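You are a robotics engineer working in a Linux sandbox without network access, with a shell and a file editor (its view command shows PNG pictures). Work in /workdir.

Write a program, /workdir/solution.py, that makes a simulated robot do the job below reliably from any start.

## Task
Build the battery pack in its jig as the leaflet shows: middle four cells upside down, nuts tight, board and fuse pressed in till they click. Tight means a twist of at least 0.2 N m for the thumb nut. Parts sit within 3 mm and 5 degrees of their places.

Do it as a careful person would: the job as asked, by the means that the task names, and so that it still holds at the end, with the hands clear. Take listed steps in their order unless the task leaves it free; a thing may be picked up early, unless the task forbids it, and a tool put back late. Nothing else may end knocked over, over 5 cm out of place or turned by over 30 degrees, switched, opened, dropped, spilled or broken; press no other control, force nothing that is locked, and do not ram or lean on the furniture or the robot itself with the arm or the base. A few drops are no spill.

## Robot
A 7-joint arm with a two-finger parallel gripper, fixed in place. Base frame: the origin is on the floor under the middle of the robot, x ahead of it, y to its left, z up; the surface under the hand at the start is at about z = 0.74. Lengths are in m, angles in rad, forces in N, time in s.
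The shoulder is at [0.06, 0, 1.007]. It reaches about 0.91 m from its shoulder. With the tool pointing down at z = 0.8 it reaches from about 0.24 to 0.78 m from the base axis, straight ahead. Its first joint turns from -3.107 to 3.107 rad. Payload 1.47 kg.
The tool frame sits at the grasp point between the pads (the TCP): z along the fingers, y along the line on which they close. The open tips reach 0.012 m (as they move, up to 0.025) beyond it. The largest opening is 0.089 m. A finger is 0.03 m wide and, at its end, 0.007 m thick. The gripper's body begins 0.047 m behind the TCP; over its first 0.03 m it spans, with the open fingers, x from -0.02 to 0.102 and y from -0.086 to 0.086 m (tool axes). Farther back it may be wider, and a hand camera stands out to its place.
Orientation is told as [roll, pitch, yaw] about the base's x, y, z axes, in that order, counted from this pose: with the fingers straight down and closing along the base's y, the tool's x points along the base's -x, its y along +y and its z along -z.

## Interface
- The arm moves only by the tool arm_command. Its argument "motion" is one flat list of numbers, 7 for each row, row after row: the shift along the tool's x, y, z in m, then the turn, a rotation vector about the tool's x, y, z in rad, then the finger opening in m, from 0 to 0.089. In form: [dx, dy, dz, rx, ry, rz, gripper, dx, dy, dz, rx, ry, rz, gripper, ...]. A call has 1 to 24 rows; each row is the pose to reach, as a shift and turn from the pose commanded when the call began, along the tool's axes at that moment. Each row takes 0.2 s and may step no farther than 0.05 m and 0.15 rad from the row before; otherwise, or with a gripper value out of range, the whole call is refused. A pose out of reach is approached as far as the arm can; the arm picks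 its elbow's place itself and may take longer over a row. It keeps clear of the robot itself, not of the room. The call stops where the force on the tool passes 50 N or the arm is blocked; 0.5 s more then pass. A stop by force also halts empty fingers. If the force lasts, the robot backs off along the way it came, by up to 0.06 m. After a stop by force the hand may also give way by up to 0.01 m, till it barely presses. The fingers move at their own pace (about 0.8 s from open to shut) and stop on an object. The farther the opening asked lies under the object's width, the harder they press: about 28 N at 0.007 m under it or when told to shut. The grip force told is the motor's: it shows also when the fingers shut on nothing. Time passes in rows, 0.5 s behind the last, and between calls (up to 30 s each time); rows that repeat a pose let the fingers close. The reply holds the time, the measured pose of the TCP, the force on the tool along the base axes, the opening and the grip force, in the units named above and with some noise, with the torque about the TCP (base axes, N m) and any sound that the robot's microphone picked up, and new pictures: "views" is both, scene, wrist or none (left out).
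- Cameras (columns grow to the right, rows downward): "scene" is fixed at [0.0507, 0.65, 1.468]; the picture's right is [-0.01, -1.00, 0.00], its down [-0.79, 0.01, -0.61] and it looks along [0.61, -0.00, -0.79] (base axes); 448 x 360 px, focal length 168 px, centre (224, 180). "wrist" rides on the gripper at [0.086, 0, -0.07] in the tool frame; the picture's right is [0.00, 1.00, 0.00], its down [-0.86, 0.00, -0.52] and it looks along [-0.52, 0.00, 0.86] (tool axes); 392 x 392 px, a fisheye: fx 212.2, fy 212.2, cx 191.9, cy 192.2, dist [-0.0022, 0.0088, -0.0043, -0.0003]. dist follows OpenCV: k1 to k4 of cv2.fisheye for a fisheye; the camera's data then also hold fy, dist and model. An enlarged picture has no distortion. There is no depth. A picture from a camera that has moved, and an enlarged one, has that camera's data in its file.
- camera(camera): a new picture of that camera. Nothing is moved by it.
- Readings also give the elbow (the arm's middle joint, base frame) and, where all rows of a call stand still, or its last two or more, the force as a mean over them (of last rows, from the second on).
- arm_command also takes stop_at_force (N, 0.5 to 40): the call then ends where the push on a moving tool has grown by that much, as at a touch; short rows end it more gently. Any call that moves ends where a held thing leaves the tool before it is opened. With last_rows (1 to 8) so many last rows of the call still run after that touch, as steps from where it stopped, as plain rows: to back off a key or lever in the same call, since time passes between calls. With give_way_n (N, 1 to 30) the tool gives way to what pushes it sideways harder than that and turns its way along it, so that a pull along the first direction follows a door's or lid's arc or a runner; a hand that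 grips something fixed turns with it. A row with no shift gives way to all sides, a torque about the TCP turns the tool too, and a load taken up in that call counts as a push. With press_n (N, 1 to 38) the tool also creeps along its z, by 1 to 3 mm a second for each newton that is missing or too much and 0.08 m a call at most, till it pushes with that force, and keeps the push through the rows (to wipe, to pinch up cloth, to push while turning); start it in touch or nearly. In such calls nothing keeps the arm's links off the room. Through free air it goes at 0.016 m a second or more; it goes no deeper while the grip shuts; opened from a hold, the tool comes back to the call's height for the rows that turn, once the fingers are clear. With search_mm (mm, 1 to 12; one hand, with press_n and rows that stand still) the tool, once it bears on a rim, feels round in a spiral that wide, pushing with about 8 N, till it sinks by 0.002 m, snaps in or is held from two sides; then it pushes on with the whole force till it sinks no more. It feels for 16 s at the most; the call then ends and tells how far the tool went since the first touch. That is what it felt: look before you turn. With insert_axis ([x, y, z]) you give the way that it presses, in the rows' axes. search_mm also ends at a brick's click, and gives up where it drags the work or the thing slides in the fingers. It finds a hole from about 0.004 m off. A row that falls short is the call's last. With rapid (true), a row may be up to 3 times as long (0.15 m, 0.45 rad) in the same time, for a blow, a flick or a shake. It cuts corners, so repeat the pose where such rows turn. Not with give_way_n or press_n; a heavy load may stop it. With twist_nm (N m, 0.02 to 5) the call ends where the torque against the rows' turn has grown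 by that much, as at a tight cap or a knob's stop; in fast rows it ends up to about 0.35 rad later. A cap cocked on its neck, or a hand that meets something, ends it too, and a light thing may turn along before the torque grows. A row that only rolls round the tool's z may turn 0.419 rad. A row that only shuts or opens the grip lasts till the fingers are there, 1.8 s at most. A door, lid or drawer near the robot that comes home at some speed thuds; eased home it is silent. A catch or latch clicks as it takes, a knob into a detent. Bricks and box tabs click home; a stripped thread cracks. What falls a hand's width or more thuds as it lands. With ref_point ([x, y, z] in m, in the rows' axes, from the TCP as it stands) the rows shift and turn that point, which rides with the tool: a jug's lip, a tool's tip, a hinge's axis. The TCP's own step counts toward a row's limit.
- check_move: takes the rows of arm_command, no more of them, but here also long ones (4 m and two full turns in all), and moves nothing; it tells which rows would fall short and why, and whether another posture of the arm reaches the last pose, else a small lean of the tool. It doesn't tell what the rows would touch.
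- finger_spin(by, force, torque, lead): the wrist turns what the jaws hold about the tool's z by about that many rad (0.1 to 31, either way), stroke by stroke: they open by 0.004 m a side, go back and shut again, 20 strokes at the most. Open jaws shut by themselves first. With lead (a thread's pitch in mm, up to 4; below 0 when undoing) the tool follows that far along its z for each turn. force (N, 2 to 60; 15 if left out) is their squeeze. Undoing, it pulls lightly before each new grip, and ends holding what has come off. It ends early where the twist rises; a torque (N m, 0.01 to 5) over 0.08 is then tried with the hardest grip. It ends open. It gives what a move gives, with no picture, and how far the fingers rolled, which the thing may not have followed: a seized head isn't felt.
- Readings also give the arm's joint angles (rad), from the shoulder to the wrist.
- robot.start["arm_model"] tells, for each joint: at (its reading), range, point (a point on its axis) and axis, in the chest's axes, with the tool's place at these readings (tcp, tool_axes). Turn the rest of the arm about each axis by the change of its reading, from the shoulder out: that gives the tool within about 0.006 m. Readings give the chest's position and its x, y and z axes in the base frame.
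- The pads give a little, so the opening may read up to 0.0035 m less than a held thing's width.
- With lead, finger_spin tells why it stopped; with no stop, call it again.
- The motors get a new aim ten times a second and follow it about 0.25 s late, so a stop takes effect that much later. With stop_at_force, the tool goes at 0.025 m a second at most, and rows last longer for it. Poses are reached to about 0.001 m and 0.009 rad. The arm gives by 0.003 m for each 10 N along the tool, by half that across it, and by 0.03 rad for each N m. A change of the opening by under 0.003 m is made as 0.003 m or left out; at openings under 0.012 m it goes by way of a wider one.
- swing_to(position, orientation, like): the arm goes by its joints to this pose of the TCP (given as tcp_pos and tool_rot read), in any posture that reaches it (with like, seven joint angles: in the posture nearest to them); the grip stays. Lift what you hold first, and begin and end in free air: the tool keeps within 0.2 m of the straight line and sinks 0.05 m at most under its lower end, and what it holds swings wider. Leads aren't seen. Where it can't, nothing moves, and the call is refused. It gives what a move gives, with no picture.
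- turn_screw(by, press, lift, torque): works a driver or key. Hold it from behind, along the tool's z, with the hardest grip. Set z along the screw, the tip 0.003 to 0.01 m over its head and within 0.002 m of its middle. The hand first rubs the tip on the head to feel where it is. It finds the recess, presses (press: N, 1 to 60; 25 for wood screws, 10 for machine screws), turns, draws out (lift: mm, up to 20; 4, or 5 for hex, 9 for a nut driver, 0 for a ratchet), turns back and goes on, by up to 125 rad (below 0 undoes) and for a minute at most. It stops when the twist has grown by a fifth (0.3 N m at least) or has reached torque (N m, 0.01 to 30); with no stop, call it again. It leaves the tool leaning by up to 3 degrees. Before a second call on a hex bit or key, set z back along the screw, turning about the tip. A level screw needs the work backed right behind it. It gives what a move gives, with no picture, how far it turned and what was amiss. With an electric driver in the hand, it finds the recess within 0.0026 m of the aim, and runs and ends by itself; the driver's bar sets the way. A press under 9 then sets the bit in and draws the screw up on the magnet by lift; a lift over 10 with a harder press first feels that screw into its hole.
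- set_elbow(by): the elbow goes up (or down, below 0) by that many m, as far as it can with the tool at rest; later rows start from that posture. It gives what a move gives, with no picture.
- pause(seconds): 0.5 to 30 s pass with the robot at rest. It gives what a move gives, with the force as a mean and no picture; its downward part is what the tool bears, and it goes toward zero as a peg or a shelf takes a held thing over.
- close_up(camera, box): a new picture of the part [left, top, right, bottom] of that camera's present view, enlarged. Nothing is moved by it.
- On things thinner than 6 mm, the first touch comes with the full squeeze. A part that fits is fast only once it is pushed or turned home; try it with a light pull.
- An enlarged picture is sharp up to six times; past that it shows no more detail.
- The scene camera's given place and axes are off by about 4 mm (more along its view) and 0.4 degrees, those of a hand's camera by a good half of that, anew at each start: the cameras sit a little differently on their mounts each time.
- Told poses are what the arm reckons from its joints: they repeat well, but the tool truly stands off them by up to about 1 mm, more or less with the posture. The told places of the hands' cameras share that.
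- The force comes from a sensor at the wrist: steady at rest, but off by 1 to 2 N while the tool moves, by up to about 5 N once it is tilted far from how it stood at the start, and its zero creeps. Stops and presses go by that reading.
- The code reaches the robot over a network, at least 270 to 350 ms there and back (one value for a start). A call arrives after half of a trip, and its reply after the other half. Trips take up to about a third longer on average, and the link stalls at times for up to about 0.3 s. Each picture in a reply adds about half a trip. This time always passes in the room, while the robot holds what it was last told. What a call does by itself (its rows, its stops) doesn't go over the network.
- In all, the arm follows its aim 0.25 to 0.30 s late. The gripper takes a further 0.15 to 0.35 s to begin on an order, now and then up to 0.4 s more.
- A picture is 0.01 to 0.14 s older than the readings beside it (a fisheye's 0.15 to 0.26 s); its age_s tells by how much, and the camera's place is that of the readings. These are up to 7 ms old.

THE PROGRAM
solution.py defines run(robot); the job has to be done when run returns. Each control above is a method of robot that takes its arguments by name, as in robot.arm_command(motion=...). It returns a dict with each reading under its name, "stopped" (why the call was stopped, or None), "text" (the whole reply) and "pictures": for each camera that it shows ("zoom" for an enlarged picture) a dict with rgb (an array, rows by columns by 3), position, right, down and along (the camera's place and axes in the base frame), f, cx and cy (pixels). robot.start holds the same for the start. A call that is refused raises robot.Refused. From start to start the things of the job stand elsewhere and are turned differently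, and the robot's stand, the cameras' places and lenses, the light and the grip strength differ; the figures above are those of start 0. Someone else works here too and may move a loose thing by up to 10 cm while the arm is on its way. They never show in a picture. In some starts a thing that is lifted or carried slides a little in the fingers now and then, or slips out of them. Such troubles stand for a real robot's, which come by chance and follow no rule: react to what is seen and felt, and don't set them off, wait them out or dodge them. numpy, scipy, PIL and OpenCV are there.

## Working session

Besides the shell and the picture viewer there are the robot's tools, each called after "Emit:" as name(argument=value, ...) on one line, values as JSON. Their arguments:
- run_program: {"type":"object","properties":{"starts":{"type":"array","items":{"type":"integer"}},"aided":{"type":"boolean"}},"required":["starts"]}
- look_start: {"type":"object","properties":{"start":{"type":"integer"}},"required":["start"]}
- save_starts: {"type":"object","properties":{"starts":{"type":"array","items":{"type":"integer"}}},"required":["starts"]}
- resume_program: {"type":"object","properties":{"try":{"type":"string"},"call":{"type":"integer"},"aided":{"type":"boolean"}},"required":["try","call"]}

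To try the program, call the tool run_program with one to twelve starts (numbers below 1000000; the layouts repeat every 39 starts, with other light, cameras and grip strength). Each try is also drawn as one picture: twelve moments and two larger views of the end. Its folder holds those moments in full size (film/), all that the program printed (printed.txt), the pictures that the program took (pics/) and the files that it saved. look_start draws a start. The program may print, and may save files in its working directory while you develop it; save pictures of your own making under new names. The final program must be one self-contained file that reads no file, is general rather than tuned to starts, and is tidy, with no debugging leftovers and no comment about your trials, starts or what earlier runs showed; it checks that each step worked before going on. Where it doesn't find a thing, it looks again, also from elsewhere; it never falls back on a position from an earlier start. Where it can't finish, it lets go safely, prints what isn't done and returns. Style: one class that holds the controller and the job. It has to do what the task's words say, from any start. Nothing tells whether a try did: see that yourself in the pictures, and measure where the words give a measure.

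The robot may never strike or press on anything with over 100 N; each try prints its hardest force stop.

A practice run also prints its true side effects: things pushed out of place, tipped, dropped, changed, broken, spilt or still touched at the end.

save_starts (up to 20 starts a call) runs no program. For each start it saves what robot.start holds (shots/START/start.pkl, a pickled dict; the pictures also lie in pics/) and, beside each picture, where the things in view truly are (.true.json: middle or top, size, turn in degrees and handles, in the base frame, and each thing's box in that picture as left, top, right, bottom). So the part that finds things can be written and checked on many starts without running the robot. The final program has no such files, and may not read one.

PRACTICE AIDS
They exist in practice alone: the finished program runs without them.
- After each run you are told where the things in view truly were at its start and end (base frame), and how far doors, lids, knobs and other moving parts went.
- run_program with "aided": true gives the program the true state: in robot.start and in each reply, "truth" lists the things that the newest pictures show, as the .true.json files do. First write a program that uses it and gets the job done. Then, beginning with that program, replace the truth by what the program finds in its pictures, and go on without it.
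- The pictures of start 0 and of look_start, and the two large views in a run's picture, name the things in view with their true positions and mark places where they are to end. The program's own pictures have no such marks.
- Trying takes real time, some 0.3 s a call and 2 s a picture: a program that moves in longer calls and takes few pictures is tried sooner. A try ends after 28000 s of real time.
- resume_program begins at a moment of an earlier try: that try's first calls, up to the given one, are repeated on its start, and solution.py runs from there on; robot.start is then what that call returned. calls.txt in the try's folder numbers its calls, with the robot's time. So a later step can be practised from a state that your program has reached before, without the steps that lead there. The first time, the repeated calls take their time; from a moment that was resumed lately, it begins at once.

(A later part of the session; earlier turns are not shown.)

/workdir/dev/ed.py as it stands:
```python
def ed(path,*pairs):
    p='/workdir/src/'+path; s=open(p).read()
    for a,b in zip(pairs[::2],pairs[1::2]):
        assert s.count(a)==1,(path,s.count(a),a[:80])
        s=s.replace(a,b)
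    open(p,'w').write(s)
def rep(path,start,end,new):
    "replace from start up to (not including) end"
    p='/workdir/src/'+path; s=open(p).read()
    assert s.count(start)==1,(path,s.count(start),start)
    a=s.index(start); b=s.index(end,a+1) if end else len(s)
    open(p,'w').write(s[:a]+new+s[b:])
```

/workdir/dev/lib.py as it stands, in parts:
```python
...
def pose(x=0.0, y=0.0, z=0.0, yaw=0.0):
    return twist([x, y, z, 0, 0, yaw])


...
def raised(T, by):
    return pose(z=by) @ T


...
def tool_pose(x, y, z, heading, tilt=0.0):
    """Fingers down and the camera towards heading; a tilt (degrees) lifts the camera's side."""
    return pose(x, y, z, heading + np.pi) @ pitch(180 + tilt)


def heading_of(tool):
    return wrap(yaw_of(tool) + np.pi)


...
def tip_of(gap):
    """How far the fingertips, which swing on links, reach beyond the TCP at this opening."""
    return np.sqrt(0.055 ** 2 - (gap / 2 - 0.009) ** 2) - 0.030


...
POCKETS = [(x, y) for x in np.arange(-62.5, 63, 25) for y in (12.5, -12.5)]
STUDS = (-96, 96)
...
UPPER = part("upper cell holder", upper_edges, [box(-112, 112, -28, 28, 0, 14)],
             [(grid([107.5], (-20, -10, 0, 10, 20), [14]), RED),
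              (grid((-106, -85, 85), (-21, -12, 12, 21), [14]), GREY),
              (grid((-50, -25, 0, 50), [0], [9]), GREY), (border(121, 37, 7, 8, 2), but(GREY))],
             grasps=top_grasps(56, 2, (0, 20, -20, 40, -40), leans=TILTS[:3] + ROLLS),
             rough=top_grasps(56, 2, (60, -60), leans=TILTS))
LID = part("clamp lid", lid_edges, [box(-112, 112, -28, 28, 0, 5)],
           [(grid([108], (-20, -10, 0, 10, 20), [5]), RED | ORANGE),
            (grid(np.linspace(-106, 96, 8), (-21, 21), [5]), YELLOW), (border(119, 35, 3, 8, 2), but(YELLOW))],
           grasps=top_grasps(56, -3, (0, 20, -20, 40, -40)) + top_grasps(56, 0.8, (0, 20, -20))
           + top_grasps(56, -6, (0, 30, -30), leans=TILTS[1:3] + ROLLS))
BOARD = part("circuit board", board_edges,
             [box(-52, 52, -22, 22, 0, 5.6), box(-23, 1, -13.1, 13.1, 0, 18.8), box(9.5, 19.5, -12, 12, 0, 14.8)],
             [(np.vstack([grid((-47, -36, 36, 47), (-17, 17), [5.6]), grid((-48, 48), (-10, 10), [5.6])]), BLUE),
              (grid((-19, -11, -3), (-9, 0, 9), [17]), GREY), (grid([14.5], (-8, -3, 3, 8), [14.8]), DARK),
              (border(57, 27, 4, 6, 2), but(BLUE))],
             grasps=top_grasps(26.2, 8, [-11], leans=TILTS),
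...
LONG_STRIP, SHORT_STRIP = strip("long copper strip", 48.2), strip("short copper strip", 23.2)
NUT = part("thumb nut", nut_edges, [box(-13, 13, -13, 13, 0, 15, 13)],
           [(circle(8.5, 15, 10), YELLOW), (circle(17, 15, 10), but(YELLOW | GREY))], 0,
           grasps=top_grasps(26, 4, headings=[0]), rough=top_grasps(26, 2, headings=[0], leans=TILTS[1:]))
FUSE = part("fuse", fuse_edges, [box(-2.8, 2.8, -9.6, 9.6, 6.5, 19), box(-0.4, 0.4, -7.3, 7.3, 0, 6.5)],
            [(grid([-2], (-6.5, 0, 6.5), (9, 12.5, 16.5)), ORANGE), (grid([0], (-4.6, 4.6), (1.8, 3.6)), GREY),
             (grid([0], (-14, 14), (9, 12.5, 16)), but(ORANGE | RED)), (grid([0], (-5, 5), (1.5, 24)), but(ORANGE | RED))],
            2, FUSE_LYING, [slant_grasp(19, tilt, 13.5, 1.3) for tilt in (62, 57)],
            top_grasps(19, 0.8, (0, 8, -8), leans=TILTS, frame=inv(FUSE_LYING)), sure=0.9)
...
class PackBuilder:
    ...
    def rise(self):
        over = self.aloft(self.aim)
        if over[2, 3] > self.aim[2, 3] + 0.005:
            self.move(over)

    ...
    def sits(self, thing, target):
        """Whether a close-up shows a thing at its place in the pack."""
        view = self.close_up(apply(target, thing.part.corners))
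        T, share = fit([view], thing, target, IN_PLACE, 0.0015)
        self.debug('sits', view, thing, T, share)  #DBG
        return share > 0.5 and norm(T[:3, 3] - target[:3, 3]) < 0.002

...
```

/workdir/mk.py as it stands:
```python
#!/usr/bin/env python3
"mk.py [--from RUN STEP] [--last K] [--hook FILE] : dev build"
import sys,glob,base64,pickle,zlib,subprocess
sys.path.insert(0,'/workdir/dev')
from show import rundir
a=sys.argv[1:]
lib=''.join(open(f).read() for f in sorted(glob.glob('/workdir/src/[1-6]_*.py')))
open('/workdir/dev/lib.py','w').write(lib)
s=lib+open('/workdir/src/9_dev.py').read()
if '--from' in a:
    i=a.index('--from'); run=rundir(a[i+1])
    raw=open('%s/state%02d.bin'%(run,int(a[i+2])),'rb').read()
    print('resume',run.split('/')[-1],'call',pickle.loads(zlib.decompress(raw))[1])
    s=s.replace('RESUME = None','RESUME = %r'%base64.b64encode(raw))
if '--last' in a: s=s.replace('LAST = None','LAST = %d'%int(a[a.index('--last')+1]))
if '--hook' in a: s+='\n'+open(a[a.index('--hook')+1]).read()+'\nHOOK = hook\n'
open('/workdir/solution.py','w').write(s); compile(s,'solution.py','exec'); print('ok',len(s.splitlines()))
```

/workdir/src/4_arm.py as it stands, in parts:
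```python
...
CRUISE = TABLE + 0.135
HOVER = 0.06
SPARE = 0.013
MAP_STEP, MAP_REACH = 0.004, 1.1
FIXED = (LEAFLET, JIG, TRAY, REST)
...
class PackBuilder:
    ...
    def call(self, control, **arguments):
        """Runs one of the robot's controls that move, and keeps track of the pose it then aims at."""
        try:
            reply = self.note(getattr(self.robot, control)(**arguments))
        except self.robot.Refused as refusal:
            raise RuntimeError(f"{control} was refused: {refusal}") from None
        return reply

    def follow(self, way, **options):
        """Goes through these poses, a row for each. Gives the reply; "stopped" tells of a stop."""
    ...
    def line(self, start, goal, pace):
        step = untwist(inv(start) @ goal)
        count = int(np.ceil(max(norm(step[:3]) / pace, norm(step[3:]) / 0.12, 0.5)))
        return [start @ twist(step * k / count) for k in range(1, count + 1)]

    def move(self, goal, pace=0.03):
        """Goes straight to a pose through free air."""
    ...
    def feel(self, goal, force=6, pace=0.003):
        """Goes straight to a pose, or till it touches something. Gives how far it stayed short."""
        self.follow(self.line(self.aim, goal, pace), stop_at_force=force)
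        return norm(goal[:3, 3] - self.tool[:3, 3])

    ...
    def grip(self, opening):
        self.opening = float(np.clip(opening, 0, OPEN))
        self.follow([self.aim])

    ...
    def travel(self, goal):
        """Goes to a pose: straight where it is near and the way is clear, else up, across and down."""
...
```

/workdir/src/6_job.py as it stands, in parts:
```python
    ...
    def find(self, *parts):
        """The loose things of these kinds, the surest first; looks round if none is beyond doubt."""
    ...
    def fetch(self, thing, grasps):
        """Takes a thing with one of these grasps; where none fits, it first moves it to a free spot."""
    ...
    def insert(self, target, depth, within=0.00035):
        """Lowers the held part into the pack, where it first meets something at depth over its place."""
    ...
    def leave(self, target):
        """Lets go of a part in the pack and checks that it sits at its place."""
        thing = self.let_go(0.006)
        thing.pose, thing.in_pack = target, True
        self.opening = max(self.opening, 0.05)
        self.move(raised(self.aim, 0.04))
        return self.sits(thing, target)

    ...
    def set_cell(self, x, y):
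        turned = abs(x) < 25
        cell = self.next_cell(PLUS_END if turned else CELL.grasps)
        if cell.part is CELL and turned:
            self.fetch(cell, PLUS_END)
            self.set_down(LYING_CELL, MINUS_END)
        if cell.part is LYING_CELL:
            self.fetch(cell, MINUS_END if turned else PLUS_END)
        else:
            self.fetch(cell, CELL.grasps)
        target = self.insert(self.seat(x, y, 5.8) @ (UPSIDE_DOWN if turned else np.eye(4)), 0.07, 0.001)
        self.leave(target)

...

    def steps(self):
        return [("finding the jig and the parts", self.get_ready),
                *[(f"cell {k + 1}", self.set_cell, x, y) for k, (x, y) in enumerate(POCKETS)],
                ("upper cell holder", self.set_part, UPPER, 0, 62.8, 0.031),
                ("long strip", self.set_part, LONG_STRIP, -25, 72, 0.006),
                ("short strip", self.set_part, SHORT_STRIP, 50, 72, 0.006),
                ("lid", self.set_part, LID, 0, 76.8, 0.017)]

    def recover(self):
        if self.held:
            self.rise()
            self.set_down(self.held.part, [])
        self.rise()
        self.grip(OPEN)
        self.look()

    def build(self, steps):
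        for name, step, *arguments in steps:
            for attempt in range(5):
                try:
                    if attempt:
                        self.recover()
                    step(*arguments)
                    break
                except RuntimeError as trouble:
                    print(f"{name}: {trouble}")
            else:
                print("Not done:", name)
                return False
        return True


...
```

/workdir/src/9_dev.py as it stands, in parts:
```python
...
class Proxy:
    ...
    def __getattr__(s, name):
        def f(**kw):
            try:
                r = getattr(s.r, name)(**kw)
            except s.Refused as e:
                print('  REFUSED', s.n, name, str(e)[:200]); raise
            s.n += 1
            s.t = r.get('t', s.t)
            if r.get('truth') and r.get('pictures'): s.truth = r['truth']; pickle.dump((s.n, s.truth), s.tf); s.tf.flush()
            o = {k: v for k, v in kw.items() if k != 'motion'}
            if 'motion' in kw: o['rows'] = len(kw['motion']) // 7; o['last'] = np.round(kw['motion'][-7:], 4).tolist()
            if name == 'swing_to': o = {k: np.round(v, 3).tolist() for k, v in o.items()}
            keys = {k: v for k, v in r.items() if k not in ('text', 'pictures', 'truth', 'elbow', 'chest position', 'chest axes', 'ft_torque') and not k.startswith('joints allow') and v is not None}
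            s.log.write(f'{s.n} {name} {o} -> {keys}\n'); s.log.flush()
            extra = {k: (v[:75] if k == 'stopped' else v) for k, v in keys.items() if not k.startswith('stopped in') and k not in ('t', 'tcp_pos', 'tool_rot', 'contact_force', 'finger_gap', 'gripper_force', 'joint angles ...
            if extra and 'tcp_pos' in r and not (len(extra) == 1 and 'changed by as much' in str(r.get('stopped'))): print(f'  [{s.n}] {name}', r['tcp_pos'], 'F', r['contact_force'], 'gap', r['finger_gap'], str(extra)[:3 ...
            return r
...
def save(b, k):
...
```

View /workdir/pics/a.png

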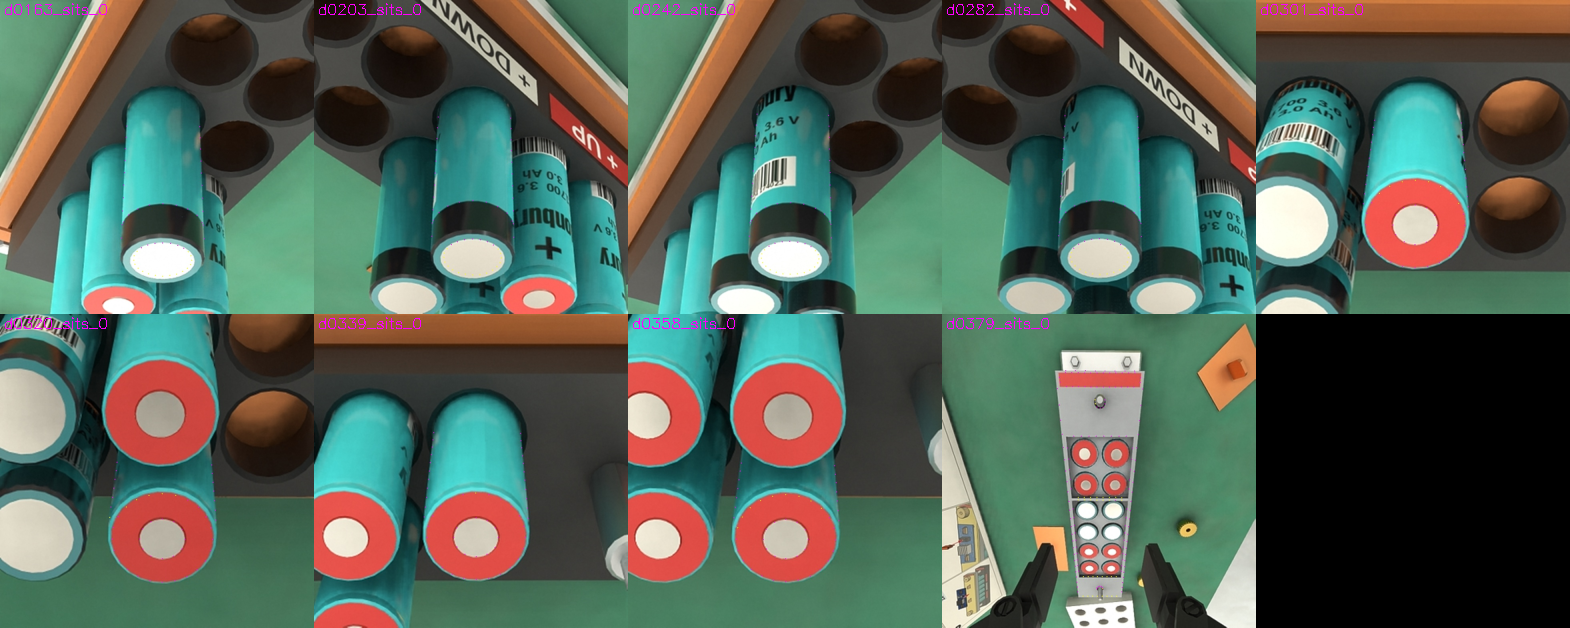

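```bash
cd /workdir && awk '$1>=163 && $1<=203 || $1>=301 && $1<=320' runs/011_start0/log.txt | grep -v '^#' | sed -E "s/\{'position.*'like'[^}]*\}//; s/'tool_rot.*//; s/'tcp_pos'//" | cut -c1-170
```

```text
163 close_up {'camera': 'wrist', 'box': [140, 97, 238, 195]} -> {'3.65 times; it has an f, cx and cy of its own': ''}
164 arm_command {'rows': 1, 'last': [-0.0067, 0.0001, -0.0123, -0.0, -0.0, -0.0, 0.05]} -> {'t': 296.0, : [0.412, 0.3955, 0.902], 
165 swing_to  -> {'t': 297.6, : [0.2296, 0.6108, 0.9023], 
166 arm_command {'rows': 1, 'last': [0.0115, 0.0, 0.0199, -0.0, 0.0, -0.0, 0.05]} -> {'t': 298.9, : [0.2292, 0.611, 0.8797], 
167 camera {'camera': 'wrist'} -> {'taken': ''}
168 close_up {'camera': 'wrist', 'box': [140, 93, 239, 192]} -> {'3.59 times; it has an f, cx and cy of its own': ''}
169 arm_command {'rows': 5, 'last': [0.0145, 0.0007, 0.0262, 0.0003, -0.0, 0.0006, 0.034]} -> {'t': 302.7, : [0.2284, 0.6106, 0.8495], 
170 arm_command {'stop_at_force': 6, 'rows': 11, 'last': [0.015, -0.0, 0.026, -0.0, -0.0, -0.0, 0.034]} -> {'t': 305.8, : [0.2288, 0.6102, 0.8196], 
171 arm_command {'rows': 1, 'last': [0.0, 0.0, 0.0, -0.0, -0.0, -0.0, 0.013]} -> {'t': 308.0, : [0.2289, 0.6102, 0.8199], 
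172 arm_command {'rows': 4, 'last': [-0.0125, 0.0, -0.0217, -0.0, -0.0, -0.0, 0.013]} -> {'t': 309.7, : [0.2285, 0.6104, 0.8446], 
173 arm_command {'rows': 4, 'last': [-0.0534, 0.0, -0.0924, -0.0, -0.0, -0.0, 0.013]} -> {'t': 311.4, : [0.2281, 0.6107, 0.9503], 
174 close_up {'camera': 'wrist', 'box': [127, 146, 251, 270]} -> {'2.93 times; it has an f, cx and cy of its own': ''}
175 swing_to  -> {'t': 315.5, : [0.0845, 0.4613, 0.9048], 
176 arm_command {'rows': 3, 'last': [-0.0649, -0.0, 0.0375, 0.0, 0.0, -0.0, 0.013]} -> {'t': 317.1, : [0.0841, 0.4611, 0.8293], 
177 camera {'camera': 'wrist'} -> {'taken': ''}
178 close_up {'camera': 'wrist', 'box': [127, 145, 251, 270]} -> {'2.93 times; it has an f, cx and cy of its own': ''}
179 arm_command {'rows': 2, 'last': [-0.0261, -0.0, 0.015, 0.0006, 0.001, -0.0005, 0.013]} -> {'t': 320.2, : [0.0841, 0.4611, 0.7998], 
180 arm_command {'stop_at_force': 3, 'rows': 17, 'last': [-0.0277, -0.0, 0.016, 0.0, 0.0, 0.0, 0.013]} -> {'stopped': "stopped in row 17: the force on the tool changed by
181 arm_command {'rows': 1, 'last': [-0.0, -0.0, 0.0, 0.0, 0.0, -0.0, 0.031]} -> {'t': 326.5, : [0.0846, 0.4612, 0.7689], 
182 arm_command {'rows': 2, 'last': [0.0174, -0.0, -0.0099, 0.0, 0.0, -0.0, 0.031]} -> {'t': 327.8, : [0.085, 0.461, 0.7887], 
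183 arm_command {'rows': 4, 'last': [0.0966, -0.0001, -0.0553, 0.0, 0.0, -0.0, 0.05]} -> {'t': 329.5, : [0.0853, 0.4601, 0.9], 
184 swing_to  -> {'t': 336.2, : [0.155, 0.4199, 0.9], 
185 arm_command {'rows': 3, 'last': [-0.0609, -0.0, 0.0352, 0.0, 0.0, -0.0, 0.05]} -> {'t': 337.8, : [0.1548, 0.4196, 0.8287], 
186 camera {'camera': 'wrist'} -> {'taken': ''}
187 close_up {'camera': 'wrist', 'box': [142, 186, 239, 283]} -> {'3.72 times; it has an f, cx and cy of its own': ''}
188 arm_command {'rows': 5, 'last': [-0.0259, -0.0004, 0.0151, -0.0048, -0.0003, 0.0028, 0.034]} -> {'t': 341.7, : [0.155, 0.4194, 0.7987], 
189 arm_command {'stop_at_force': 6, 'rows': 11, 'last': [-0.026, 0.0, 0.015, 0.0, 0.0, 0.0, 0.034]} -> {'t': 344.9, : [0.1549, 0.4195, 0.7696], 
190 arm_command {'rows': 1, 'last': [0.0, 0.0, -0.0, 0.0, 0.0, 0.0, 0.013]} -> {'t': 347.2, : [0.1551, 0.4194, 0.7697], 
191 arm_command {'rows': 4, 'last': [0.0216, -0.0, -0.0125, 0.0, 0.0, 0.0, 0.013]} -> {'t': 348.9, : [0.1547, 0.4195, 0.7937], 
192 arm_command {'rows': 4, 'last': [0.096, -0.0, -0.0555, 0.0, 0.0, 0.0, 0.013]} -> {'t': 350.6, : [0.1545, 0.4195, 0.9053], 
193 close_up {'camera': 'wrist', 'box': [127, 146, 251, 270]} -> {'2.93 times; it has an f, cx and cy of its own': ''}
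194 swing_to  -> {'t': 356.2, : [0.2664, 0.392, 0.97], 
195 swing_to  -> {'t': 359.5, : [0.3778, 0.365, 0.9496], 
196 arm_command {'rows': 2, 'last': [0.0205, 0.0002, 0.0379, -0.0, -0.0, 0.0, 0.013]} -> {'t': 360.8, : [0.378, 0.3652, 0.9066], 
197 close_up {'camera': 'wrist', 'box': [126, 148, 251, 273]} -> {'2.89 times; it has an f, cx and cy of its own': ''}
198 arm_command {'rows': 1, 'last': [0.0, -0.0, 0.0001, 0.0002, 0.0001, -0.0001, 0.013]} -> {'t': 362.6, : [0.3781, 0.365, 0.9067], 
199 arm_command {'stop_at_force': 6, 'rows': 23, 'last': [0.0319, 0.0004, 0.0589, 0.0, 0.0, -0.0, 0.013]} -> {'t': 368.1, : [0.3778, 0.3648, 0.8394], 
200 arm_command {'rows': 1, 'last': [0.0, -0.0, 0.0, 0.0, 0.0, -0.0, 0.027]} -> {'t': 369.6, : [0.3778, 0.3647, 0.8396], 
201 arm_command {'rows': 2, 'last': [-0.0095, -0.0001, -0.0176, 0.0, 0.0, -0.0, 0.027]} -> {'t': 370.9, : [0.3774, 0.3647, 0.8592], 
202 arm_command {'rows': 2, 'last': [-0.0191, -0.0002, -0.0352, 0.0, 0.0, -0.0, 0.05]} -> {'t': 372.8, : [0.378, 0.3649, 0.8999], 
203 close_up {'camera': 'wrist', 'box': [144, 90, 237, 183]} -> {'3.78 times; it has an f, cx and cy of its own': ''}
301 close_up {'camera': 'wrist', 'box': [156, 133, 225, 201]} -> {'5.48 times; it has an f, cx and cy of its own': ''}
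302 swing_to  -> {'t': 568.6, : [0.0923, 0.5968, 0.8974], 
303 arm_command {'rows': 1, 'last': [-0.0, 0.0, 0.0096, -0.0, -0.0, 0.0, 0.05]} -> {'t': 569.7, : [0.0935, 0.5964, 0.8882], 
304 camera {'camera': 'wrist'} -> {'taken': ''}
305 close_up {'camera': 'wrist', 'box': [154, 138, 226, 210]} -> {'5.27 times; it has an f, cx and cy of its own': ''}
306 arm_command {'rows': 5, 'last': [-0.0003, -0.0003, 0.03, -0.0001, -0.0, -0.0001, 0.034]} -> {'t': 574.1, : [0.0936, 0.5972, 0.8578], 
307 arm_command {'stop_at_force': 6, 'rows': 11, 'last': [0.0, -0.0, 0.03, 0.0, 0.0, -0.0, 0.034]} -> {'t': 577.2, : [0.0925, 0.5965, 0.8288], 
308 arm_command {'rows': 1, 'last': [0.0, -0.0, 0.0, 0.0, 0.0, -0.0, 0.013]} -> {'t': 579.5, : [0.0925, 0.5964, 0.8288], 
309 arm_command {'rows': 4, 'last': [-0.0, 0.0, -0.025, 0.0, 0.0, -0.0, 0.013]} -> {'t': 581.2, : [0.0926, 0.5967, 0.8535], 
310 arm_command {'rows': 4, 'last': [-0.0, 0.0, -0.1068, 0.0, 0.0, -0.0, 0.013]} -> {'t': 582.9, : [0.0927, 0.5962, 0.9595], 
311 close_up {'camera': 'wrist', 'box': [138, 161, 240, 263]} -> {'3.62 times; it has an f, cx and cy of its own': ''}
312 swing_to  -> {'t': 586.4, : [0.4137, 0.3455, 0.9601], 
313 arm_command {'rows': 2, 'last': [0.0, 0.0005, 0.0431, 0.0, 0.0, 0.0, 0.013]} -> {'t': 587.7, : [0.4127, 0.3465, 0.9163], 
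314 close_up {'camera': 'wrist', 'box': [138, 161, 240, 264]} -> {'3.61 times; it has an f, cx and cy of its own': ''}
315 arm_command {'rows': 1, 'last': [0.0, 0.0, 0.0001, 0.0003, -0.0008, 0.0, 0.013]} -> {'t': 589.5, : [0.4127, 0.3465, 0.9164], 
316 arm_command {'stop_at_force': 6, 'rows': 23, 'last': [0.0001, 0.0008, 0.066, -0.0, -0.0, 0.0, 0.013]} -> {'t': 595.1, : [0.4134, 0.3464, 0.8503], 
317 arm_command {'rows': 1, 'last': [-0.0, 0.0, 0.0, -0.0, -0.0, 0.0, 0.027]} -> {'t': 596.6, : [0.4134, 0.3465, 0.8502], 
318 arm_command {'rows': 3, 'last': [-0.0, -0.0002, -0.02, -0.0, -0.0, 0.0, 0.027]} -> {'t': 598.1, : [0.4131, 0.3463, 0.8703], 
319 arm_command {'rows': 2, 'last': [-0.0, -0.0005, -0.04, -0.0, -0.0, 0.0, 0.05]} -> {'t': 599.4, : [0.4131, 0.3464, 0.9098], 
320 close_up {'camera': 'wrist', 'box': [156, 134, 224, 202]} -> {'5.56 times; it has an f, cx and cy of its own': ''}
```

```bash
cd /workdir/dev && python3 - <<'E'
from ed import *
rep('6_job.py','    def steps(self):','    def recover(','''    def set_nut(self, x):
        self.fetch(self.find(NUT)[0], NUT.grasps)
        self.insert(self.seat(x, 0, 91), 0.002)
        nut = self.held
        print(self.follow([self.aim @ pose(yaw=0.3 * k) for k in range(1, 8)], press_n=5, twist_nm=0.15)["text"])  #DBG
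        self.held = None
        for _ in range(5):
            reply = self.call("finger_spin", by=31, lead=1.0, torque=0.35)
            print(reply["text"])  #DBG
            self.aim = self.tool
            if reply["stopped"]:
                break
        self.grip(0.018)
        print(self.follow([self.aim @ pose(yaw=0.03 * k) for k in range(1, 15)], twist_nm=0.3)["text"])  #DBG
        self.held = nut
        self.leave(self.seat(x, 0, 83))

    def press(self, tool):
        """Presses with the shut fingertips on what lies under this pose. Tells whether it clicked."""
        self.grip(0)
        self.travel(raised(tool, 0.02))
        self.feel(raised(tool, -0.01), 4)
        for force in (15, 28, 40):
            reply = self.follow(self.line(self.aim, raised(self.aim, -0.024), 0.002), stop_at_force=force)
            print(reply["text"])  #DBG
            if "click" in reply["text"]:
                break
        self.move(raised(self.aim, 0.03))
        return "click" in reply["text"]

    def set_board(self):
        self.fetch(self.find(BOARD)[0], BOARD.grasps)
        seat = self.seat(12.5, 0, 83)
        self.insert(raised(seat, 0.005), 0.008)
        self.leave(seat)
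        self.press(seat @ tool_pose(-0.011, 0, 0.0188 + tip_of(0), heading_of(inv(seat) @ self.aim)))
        self.sits(self.things[[t.part for t in self.things].index(BOARD)], seat)

    def set_fuse(self):
        self.fetch(self.find(FUSE)[0], FUSE.grasps)
        seat = self.seat(27, 0, 91.3)
        self.insert(raised(seat, 0.001), 0.0055)
        self.leave(seat)
        self.press(seat @ tool_pose(0, 0, 0.019 + tip_of(0), np.pi / 2))

    def steps(self):
        return [("finding the jig and the parts", self.get_ready),
                *[(f"cell {k + 1}", self.set_cell, x, y) for k, (x, y) in enumerate(POCKETS)],
                ("upper cell holder", self.set_part, UPPER, 0, 63.8, 0.030),
                ("long strip", self.set_part, LONG_STRIP, -25, 76, 0.003),
                ("short strip", self.set_part, SHORT_STRIP, 50, 76, 0.003),
                ("lid", self.set_part, LID, 0, 77.8, 0.019),
                *[(f"nut {k + 1}", self.set_nut, x) for k, x in enumerate(STUDS)],
                ("circuit board", self.set_board),
                ("fuse", self.set_fuse)]

''')
ed('6_job.py','for attempt in range(5):\n                try:','for attempt in range(ATTEMPTS):\n                try:','self.seat(x, y, 5.8)','self.seat(x, y, 6)')
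ed('4_arm.py','HOVER = 0.06\n','HOVER = 0.06\nATTEMPTS = 5\n')
s=open('/workdir/mk.py').read()
s=s.replace("if '--hook'","if '--once' in a: s=s.replace('ATTEMPTS = 5','ATTEMPTS = 1')\nif '--hook'")
open('/workdir/mk.py','w').write(s)
E
cd .. && ./mk.py --from 11 14 --last 17 --once
```

```text
resume 011_start0 call 379
ok 1562
```

Emit:
resume_program(try="011_start0", call=379, aided=true)

```text
start 0: the program ran to its end; ended at 1000 s after 89 calls; force stops 0; side effects: cp cell1 on the floor; picture: runs/012_start0/film.png
truly, at the start (base frame, m): round cell middle [0.093, 0.596, 0.779], turned -106.0 degrees; round cell middle [0.127, 0.572, 0.779], turned -59.0 degrees; round cell middle [0.162, 0.547, 0.779], turned -12.0 degrees; round cell middle [0.196, 0.522, 0.779], turned -105.0 degrees; round cell middle [0.118, 0.63, 0.779], turned -58.0 degrees; round cell middle [0.152, 0.606, 0.779], turned -11.0 degrees; round cell middle [0.186, 0.581, 0.779], turned -104.0 degrees; round cell middle [0.22, 0.556, 0.779], turned -57.0 degrees; round cell middle [0.143, 0.664, 0.779], turned -10.0 degrees; round cell middle [0.177, 0.64, 0.779], turned -103.0 degrees; round cell middle [0.211, 0.615, 0.779], turned -56.0 degrees; round cell middle [0.245, 0.59, 0.779], turned -9.0 degrees; upper cell holder middle [0.539, 0.018, 0.747], turned 132.0 degrees; long copper strip middle [0.378, 0.516, 0.75], turned 134.0 degrees; short copper strip middle [0.393, 0.2, 0.75], turned -179.0 degrees; clamp lid middle [0.566, 0.155, 0.76], turned -38.0 degrees
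truly, at the end (base frame, m): round cell middle [0.331, 0.899, 0.751], turned 54.0 degrees; round cell middle [0.36, 0.435, 0.789], turned -105.0 degrees; round cell middle [0.541, 0.466, 0.751], turned 41.0 degrees; round cell middle [0.396, 0.4, 0.789], turned 48.0 degrees; round cell middle [0.583, 0.403, 0.751], turned -141.0 degrees; round cell middle [0.378, 0.417, 0.789], turned -13.0 degrees; upper cell holder middle [0.396, 0.382, 0.819], turned -45.0 degrees; long copper strip middle [0.378, 0.4, 0.834], turned -45.0 degrees; short copper strip middle [0.43, 0.347, 0.834], turned -45.0 degrees; clamp lid middle [0.396, 0.382, 0.829], turned -45.0 degrees; thumb nut middle [0.328, 0.45, 0.839], turned -123.0 degrees; thumb nut middle [0.265, 0.329, 0.747], turned -65.0 degrees; fused circuit board middle [0.766, 0.298, 0.749], turned 43.0 degrees; flat fuse middle [0.456, 0.148, 0.742], turned 14.0 degrees; lower cell holder middle [0.395, 0.382, 0.794], turned -45.0 degrees; twelve-well cell stand middle [0.169, 0.593, 0.751], turned -36.0 degrees
4, 0.8633]
tool_rot: [0.0, -0.012, 1.382]
contact_force: [-0.3, -0.8, 0.6]
mean force: [-0.2, -0.78, 0.64]
ft_torque: [0.13, -0.05, 0.0]
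finger_gap: 0.0386
gripper_force: 0.1
joint angles: [1.019, 0.291, 0.014, 1.986, 0.0, 0.853, 2.793]
elbow: [0.13, 0.115, 1.273]
chest position: [-0.0002, -0.0001, 1.0071]
chest axes: [[1.0, 0.0, 0.0], [0.0, 1.0, 0.0], [0.0, 0.0, 1.0]]
fingers rolled: 16.406
strokes: 6
  [461] finger_spin [0.3271, 0.4502, 0.8606] F [-0.2, -0.7, 1.2] gap 0.0386 {'fingers rolled': 15.708, 'strokes': 6}
t: 956.7
tcp_pos: [0.3271, 0.4502, 0.8606]
tool_rot: [-0.018, -0.014, 1.375]
contact_force: [-0.2, -0.7, 1.2]
mean force: [-0.25, -0.72, 1.14]
ft_torque: [0.12, -0.04, 0.0]
finger_gap: 0.0386
gripper_force: 0.0
joint angles: [0.981, 0.29, 0.063, 1.998, -0.04, 0.836, 2.833]
elbow: [0.1319, 0.113, 1.273]
chest position: [-0.0002, -0.0001, 1.0071]
chest axes: [[1.0, 0.0, 0.0], [0.0, 1.0, 0.0], [0.0, 0.0, 1.0]]
fingers rolled: 15.708
strokes: 6
  [462] finger_spin [0.3271, 0.4497, 0.8596] F [-0.2, -0.8, 1.2] gap 0.0398 {'stopped': 'the twist at the wrist rose to the torque asked for', 'fingers rolled': 4.049, 'strokes': 4}
t: 991.1
tcp_pos: [0.3271, 0.4497, 0.8596]
tool_rot: [0.012, 0.011, -1.918]
contact_force: [-0.2, -0.8, 1.2]
mean force: [-0.04, -0.85, 1.07]
ft_torque: [0.13, -0.02, -0.01]
finger_gap: 0.0398
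gripper_force: 0.0
joint angles: [0.597, 0.328, 0.471, 1.991, -0.209, 0.855, -0.04]
elbow: [0.1609, 0.0978, 1.2691]
chest position: [-0.0002, -0.0001, 1.0071]
chest axes: [[1.0, 0.0, 0.0], [0.0, 1.0, 0.0], [0.0, 0.0, 1.0]]
fingers rolled: 4.049
strokes: 4
stopped: the twist at the wrist rose to the torque asked for
  [464] arm_command [0.3272, 0.4498, 0.8596] F [0.1, -0.6, 1.3] gap 0.0254 {'stopped': 'stopped in row 3: the torque grew by the amount asked; the commanded pose i'}
t: 994.7
tcp_pos: [0.3272, 0.4498, 0.8596]
tool_rot: [0.011, 0.01, -1.936]
contact_force: [0.1, -0.6, 1.3]
ft_torque: [0.09, 0.0, -0.07]
finger_gap: 0.0254
gripper_force: 27.1
joint angles: [0.6, 0.328, 0.469, 1.99, -0.206, 0.857, -0.024]
elbow: [0.1609, 0.0978, 1.2691]
joints allow a turn about the tool's z of: [3.316, -3.491]
chest position: [-0.0002, -0.0001, 1.0071]
chest axes: [[1.0, 0.0, 0.0], [0.0, 1.0, 0.0], [0.0, 0.0, 1.0]]
stopped in row 3: the torque grew by the amount asked; the commanded pose is now the measured one
  [468] sits thumb nut share 0.93 change [-0.4  0.2 -0.2] [ 0. -0.  0.] at [0.3273 0.4505 0.8385]
== end call 468 t 999.0 cpu 5
   cells 0
```

```bash
cd /workdir; grep -v '^elbow\|^chest\|^joint\|^tool_rot\|^gripper_f\|^mean\|^t:\|^tcp_pos\|^finger_gap\|^contact_f\|^fingers r\|^strokes' runs/012_start0/printed.txt | cut -c1-220 | head -50; ls runs/012_start0/film; sed -n '120,128p;375,384p' runs/012_start0/calls.txt; echo; sed -n '120,128p;375,384p' runs/011_start0/calls.txt
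```

```text
== step 14 long strip call 379 t 0 cpu 1
   insert long copper strip drop 0.0 short 0.0007
  [400] sits long copper strip share 1.00 change [ 0.  -0.2 -0.4] [0. 0. 0.] at [0.3779 0.3999 0.8338] | vs long copper  [-0.1 -0.1 -0.2] tilt 0
== step 15 short strip call 400 t 733.5 cpu 3
   insert short copper strip drop 0.0 short 0.0007
  [419] sits short copper strip share 0.74 change [0.1 0.3 0. ] [-0. -0. -0.] at [0.4311 0.3473 0.8342] | vs short copper [0.1 0.3 0.2] tilt 4
== step 16 lid call 419 t 765.0 cpu 3
   insert clamp lid drop 0.003 short 0.0008
  [441] sits clamp lid share 1.00 change [-0.1  0.3  0.2] [0.  0.  0.1] at [0.3954 0.3827 0.8286] | vs clamp lid [-0.6  0.7 -0.4] tilt 0
== step 17 nut 1 call 441 t 799.4 cpu 4
   insert thumb nut drop 0.0 short 0.0002
ft_torque: [0.06, 0.03, 0.02]
  [460] finger_spin [0.3282, 0.4504, 0.8633] F [-0.3, -0.8, 0.6] gap 0.0386 {'fingers rolled': 16.406, 'strokes': 6}
ft_torque: [0.13, -0.05, 0.0]
  [461] finger_spin [0.3271, 0.4502, 0.8606] F [-0.2, -0.7, 1.2] gap 0.0386 {'fingers rolled': 15.708, 'strokes': 6}
ft_torque: [0.12, -0.04, 0.0]
  [462] finger_spin [0.3271, 0.4497, 0.8596] F [-0.2, -0.8, 1.2] gap 0.0398 {'stopped': 'the twist at the wrist rose to the torque asked for', 'fingers rolled': 4.049, 'strokes': 4}
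ft_torque: [0.13, -0.02, -0.01]
stopped: the twist at the wrist rose to the torque asked for
  [464] arm_command [0.3272, 0.4498, 0.8596] F [0.1, -0.6, 1.3] gap 0.0254 {'stopped': 'stopped in row 3: the torque grew by the amount asked; the commanded pose i'}
ft_torque: [0.09, 0.0, -0.07]
stopped in row 3: the torque grew by the amount asked; the commanded pose is now the measured one
  [468] sits thumb nut share 0.93 change [-0.4  0.2 -0.2] [ 0. -0.  0.] at [0.3273 0.4505 0.8385]
== end call 468 t 999.0 cpu 5
   cells 0
00_218s.png
01_248s.png
02_294s.png
03_330s.png
04_367s.png
05_433s.png
06_489s.png
07_578s.png
08_644s.png
09_718s.png
10_894s.png
11_1000s.png
120 213.3 s arm_command
121 214.9 s arm_command
122 216.2 s arm_command
123 217.6 s arm_command
124 218.0 s close_up
125 220.9 s swing_to
126 222.1 s arm_command
127 222.5 s camera
128 223.8 s close_up
375 691.4 s arm_command
376 692.9 s arm_command
377 694.4 s arm_command
378 696.5 s arm_command
379 696.9 s close_up
380 699.5 s swing_to
381 701.0 s arm_command
382 701.4 s camera
383 702.7 s close_up
384 705.4 s arm_command

120 213.3 s arm_command
121 214.9 s arm_command
122 216.2 s arm_command
123 217.6 s arm_command
124 218.0 s close_up
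125 220.9 s swing_to
126 222.1 s arm_command
127 222.5 s camera
128 223.8 s close_up
375 704.2 s arm_command
376 705.7 s arm_command
377 707.2 s arm_command
378 708.6 s arm_command
379 709.0 s close_up
380 711.8 s swing_to
381 713.3 s arm_command
382 713.7 s camera
383 715.2 s close_up
384 717.8 s arm_command
```

View /workdir/runs/012_start0/film.png

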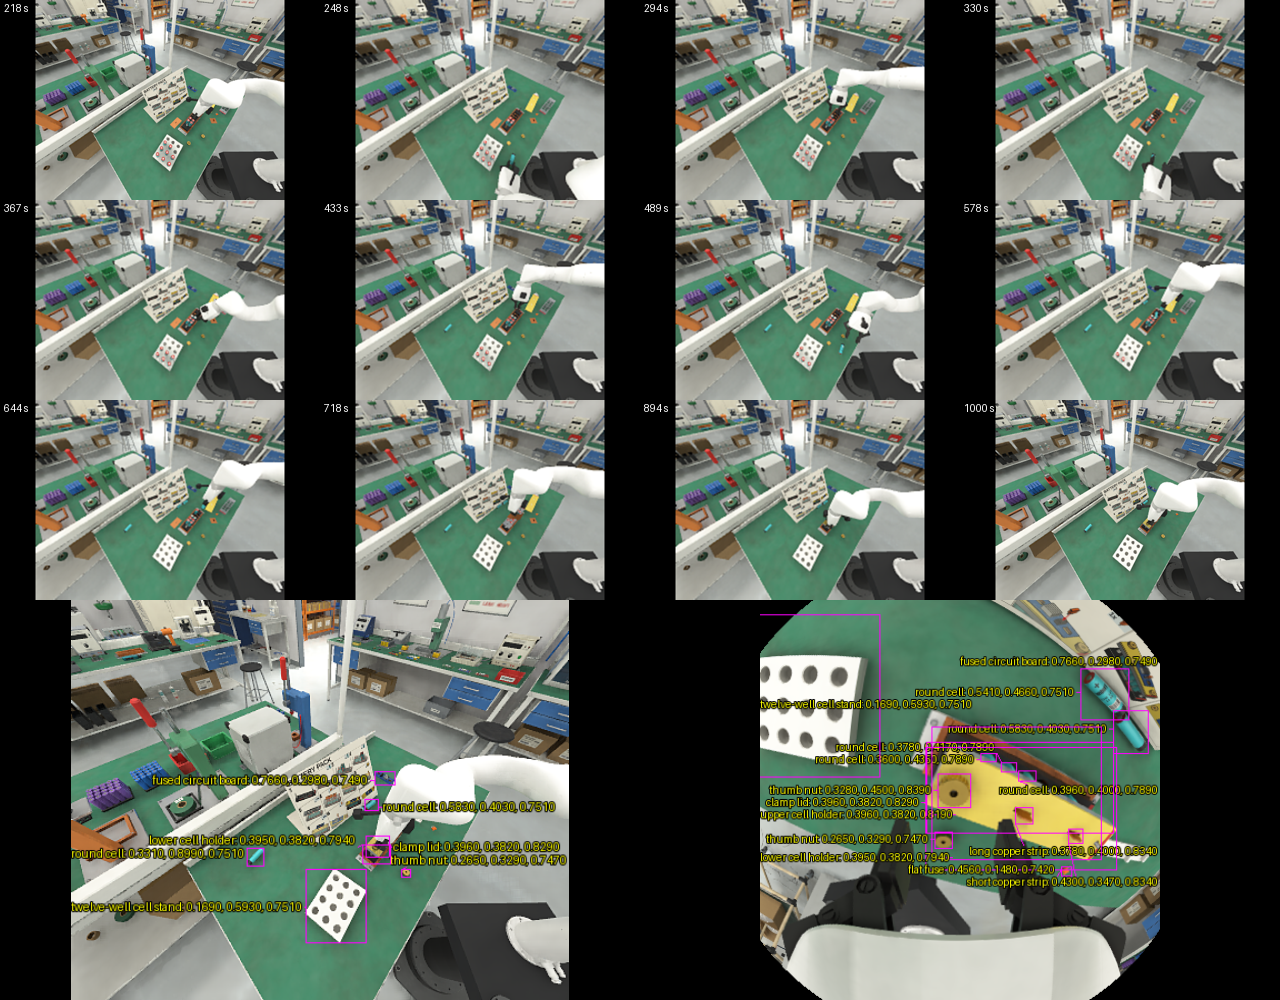

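```bash
cd /workdir && python3 - <<'E'
a=[l.split() for l in open('runs/011_start0/calls.txt')]; b=[l.split() for l in open('runs/012_start0/calls.txt')]
for i in range(124,379):
    da=float(a[i][1])-float(a[i-1][1]); db=float(b[i][1])-float(b[i-1][1])
    if abs(da-db)>0.75 or a[i][3:]!=b[i][3:]: print(a[i],round(da,1),b[i],round(db,1))
E
python3 - <<'E'
import cv2,glob,numpy as np
fs=sorted(glob.glob('/workdir/runs/012_start0/film/*'))[2:8]
ims=[cv2.imread(f) for f in fs]; print(ims[0].shape)
cv2.imwrite('/workdir/pics/a.png',np.vstack([np.hstack(ims[:3]),np.hstack(ims[3:])]))
E
```

```text
['194', '356.2', 's', 'swing_to'] 5.2 ['194', '354.7', 's', 'swing_to'] 3.7
['211', '388.9', 's', 'arm_command'] 2.7 ['211', '386.1', 's', 'arm_command'] 1.8
['214', '394.4', 's', 'swing_to'] 3.2 ['214', '389.2', 's', 'swing_to'] 0.9
['220', '406.9', 's', 'arm_command'] 2.3 ['220', '399.9', 's', 'arm_command'] 1.5
['244', '455.2', 's', 'swing_to'] 1.8 ['244', '449.4', 's', 'swing_to'] 2.6
['248', '461.7', 's', 'arm_command'] 2.9 ['248', '455.1', 's', 'arm_command'] 2.1
['273', '515.2', 's', 'swing_to'] 5.3 ['273', '506.8', 's', 'swing_to'] 3.7
['297', '561.9', 's', 'arm_command'] 5.5 ['297', '551.9', 's', 'arm_command'] 4.1
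['312', '586.4', 's', 'swing_to'] 3.1 ['312', '577.5', 's', 'swing_to'] 3.9
['313', '587.7', 's', 'arm_command'] 1.3 ['313', '579.6', 's', 'arm_command'] 2.1
['316', '595.1', 's', 'arm_command'] 5.6 ['316', '585.5', 's', 'arm_command'] 4.1
['331', '619.9', 's', 'swing_to'] 3.7 ['331', '609.3', 's', 'swing_to'] 2.9
['340', '637.1', 's', 'swing_to'] 3.1 ['340', '625.0', 's', 'swing_to'] 2.3
['341', '639.0', 's', 'arm_command'] 1.9 ['341', '626.1', 's', 'arm_command'] 1.1
(400, 640, 3)
```

View /workdir/pics/a.png

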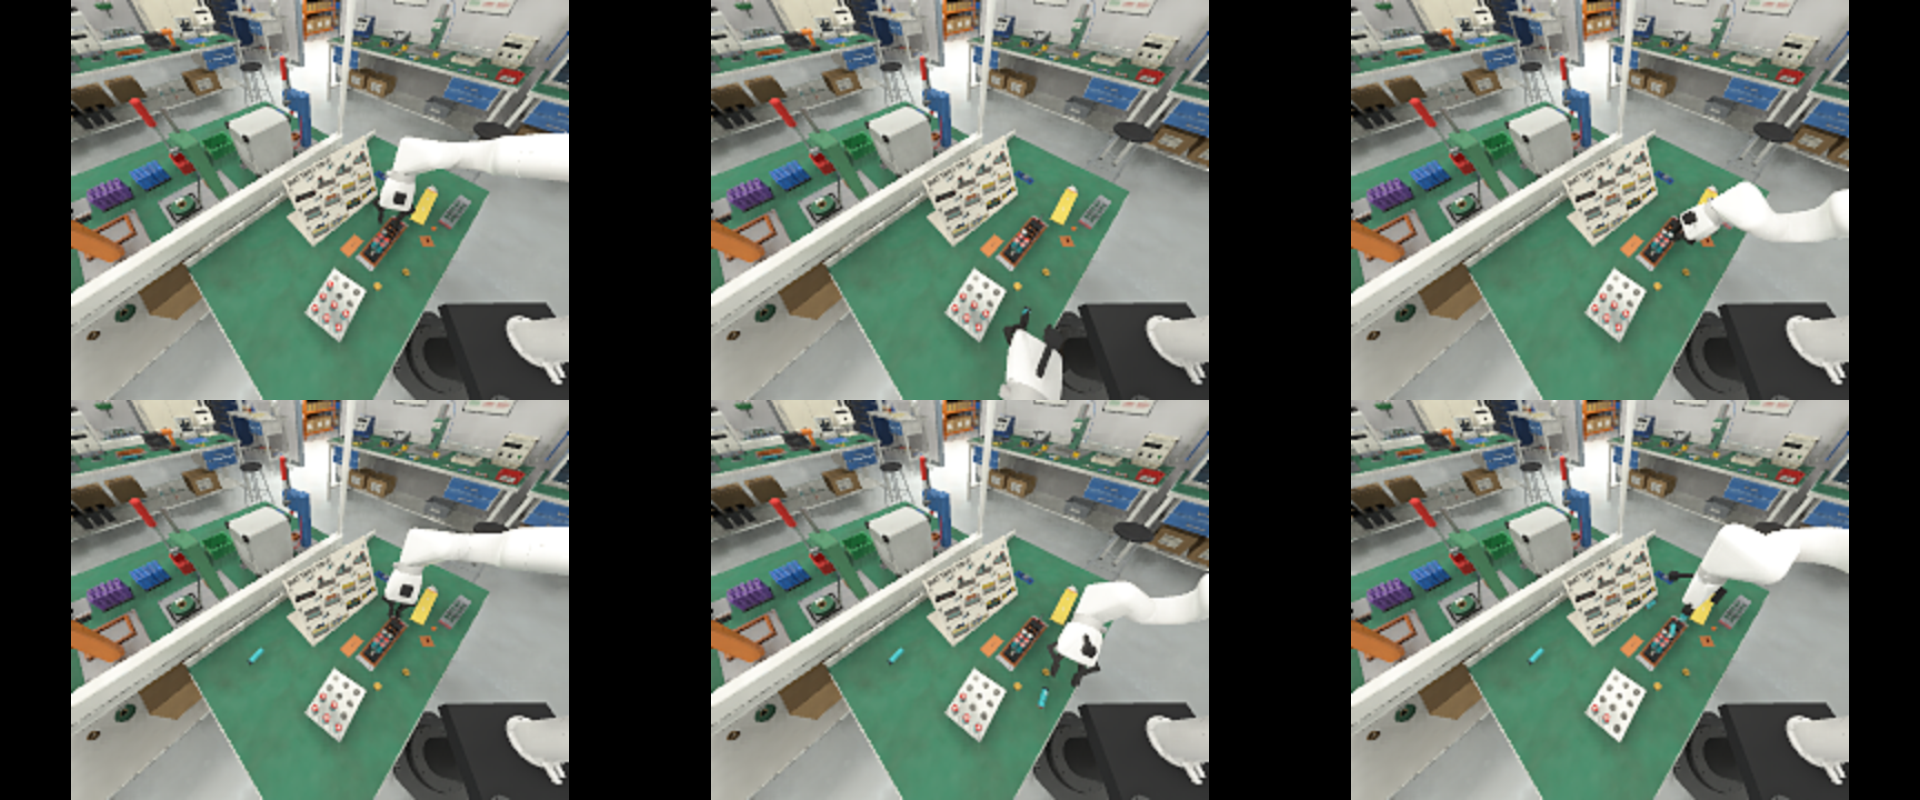

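```bash
cd /workdir && python3 - <<'E'
import sys; sys.path.insert(0,'dev')
from ed import *
s=open('src/6_job.py').read()
s=s.replace('print(reply["text"])  #DBG','pass  #DBG').replace('UPPER, 0, 63.8','UPPER, 0, 64').replace('LID, 0, 77.8','LID, 0, 78')
s=s.replace('''        print(self.follow([self.aim @ pose(yaw=0.3 * k) for k in range(1, 8)], press_n=5, twist_nm=0.15)["text"])  #DBG''','''        self.follow([self.aim @ pose(yaw=0.3 * k) for k in range(1, 8)], press_n=5, twist_nm=0.15)''')
s=s.replace('''        print(self.follow([self.aim @ pose(yaw=0.03 * k) for k in range(1, 15)], twist_nm=0.3)["text"])  #DBG''','''        self.follow([self.aim @ pose(yaw=0.03 * k) for k in range(1, 15)], twist_nm=0.3)''')
s=s.replace('''0.002), stop_at_force=force)
            pass  #DBG''','''0.002), stop_at_force=force)
            print('   press', force, reply['tcp_pos'], reply['contact_force'], reply['text'].splitlines()[-2:])  #DBG''')
open('src/6_job.py','w').write(s)
E
grep -E '^(45[6-9]|46[0-4]) ' runs/012_start0/log.txt | sed -E "s/'joint angles.*\]//" | cut -c1-330
cat > dev/h1.py <<'E'
def hook(b):
    steps = b.steps()
    for k in (14, 15, 16, 19, 20):
        save(b, k)
        print(f'== step {k} {steps[k][0]} call {b.robot.n} t {b.robot.t}')
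        b.build(steps[k:k + 1])
    b.rise(); b.robot.camera(camera='wrist')
E
./mk.py --from 11 14 --once --hook dev/h1.py
```

```text
456 arm_command {'rows': 4, 'last': [0.0, 0.0, 0.0, -0.0, -0.0, 0.0, 0.018]} -> {'t': 826.3, 'tcp_pos': [0.3276, 0.4508, 0.8779], 'tool_rot': [0.0, -0.004, -2.094], 'contact_force': [-0.4, -0.7, 0.3], 'finger_gap': 0.0261, 'gripper_force': 27.4, }
457 arm_command {'rows': 4, 'last': [-0.0001, 0.0001, 0.0, 0.0, -0.0, 0.0, 0.018]} -> {'t': 828.0, 'tcp_pos': [0.3277, 0.4506, 0.878], 'tool_rot': [0.0, -0.004, -2.096], 'contact_force': [-0.6, -1.0, 0.3], 'finger_gap': 0.0261, 'gripper_force': 27.3, }
458 arm_command {'stop_at_force': 6, 'rows': 4, 'last': [0.0, 0.0, 0.01, 0.0, -0.0, 0.0, 0.018]} -> {'t': 829.7, 'tcp_pos': [0.328, 0.4501, 0.8684], 'tool_rot': [0.0, -0.004, -2.096], 'contact_force': [-0.2, -1.0, 0.5], 'finger_gap': 0.0261, 'gripper_force': 27.2, }
459 arm_command {'press_n': 5, 'twist_nm': 0.15, 'rows': 7, 'last': [0.0, -0.0, 0.0, 0.0, 0.0, 2.1, 0.018]} -> {'t': 832.2, 'tcp_pos': [0.3277, 0.4505, 0.8656], 'tool_rot': [-0.002, -0.002, 2.082], 'contact_force': [-1.3, -1.3, 5.1], 'finger_gap': 0.0261, 'gripper_force': 27.1, }
460 finger_spin {'by': 31, 'lead': 1.0, 'torque': 0.35} -> {'t': 894.0, 'tcp_pos': [0.3282, 0.4504, 0.8633], 'tool_rot': [0.0, -0.012, 1.382], 'contact_force': [-0.3, -0.8, 0.6], 'mean force': [-0.2, -0.78, 0.64], 'finger_gap': 0.0386, 'gripper_force': 0.1, , 'fingers rolled': 16.406, 'strokes': 6}
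461 finger_spin {'by': 31, 'lead': 1.0, 'torque': 0.35} -> {'t': 956.7, 'tcp_pos': [0.3271, 0.4502, 0.8606], 'tool_rot': [-0.018, -0.014, 1.375], 'contact_force': [-0.2, -0.7, 1.2], 'mean force': [-0.25, -0.72, 1.14], 'finger_gap': 0.0386, 'gripper_force': 0.0, , 'fingers rolled': 15.708, 'strokes': 6}
462 finger_spin {'by': 31, 'lead': 1.0, 'torque': 0.35} -> {'stopped': 'the twist at the wrist rose to the torque asked for', 't': 991.1, 'tcp_pos': [0.3271, 0.4497, 0.8596], 'tool_rot': [0.012, 0.011, -1.918], 'contact_force': [-0.2, -0.8, 1.2], 'mean force': [-0.04, -0.85, 1.07], 'finger_gap': 0.0398, 'gripper_force': 0.0, , '
463 arm_command {'rows': 1, 'last': [-0.0, 0.0, 0.0, -0.0, -0.0, 0.0, 0.018]} -> {'t': 993.3, 'tcp_pos': [0.3272, 0.4497, 0.8596], 'tool_rot': [0.012, 0.011, -1.918], 'contact_force': [0.0, -0.9, 1.2], 'mean force': [-0.02, -0.86, 1.17], 'finger_gap': 0.0254, 'gripper_force': 27.8, }
464 arm_command {'twist_nm': 0.3, 'rows': 14, 'last': [-0.0, 0.0, 0.0, 0.0, 0.0, 0.42, 0.018]} -> {'stopped': 'stopped in row 3: the torque grew by the amount asked; the commanded pose is now the measured one', 't': 994.7, 'tcp_pos': [0.3272, 0.4498, 0.8596], 'tool_rot': [0.011, 0.01, -1.936], 'contact_force': [0.1, -0.6, 1.3], 
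resume 011_start0 call 379
ok 1572
```

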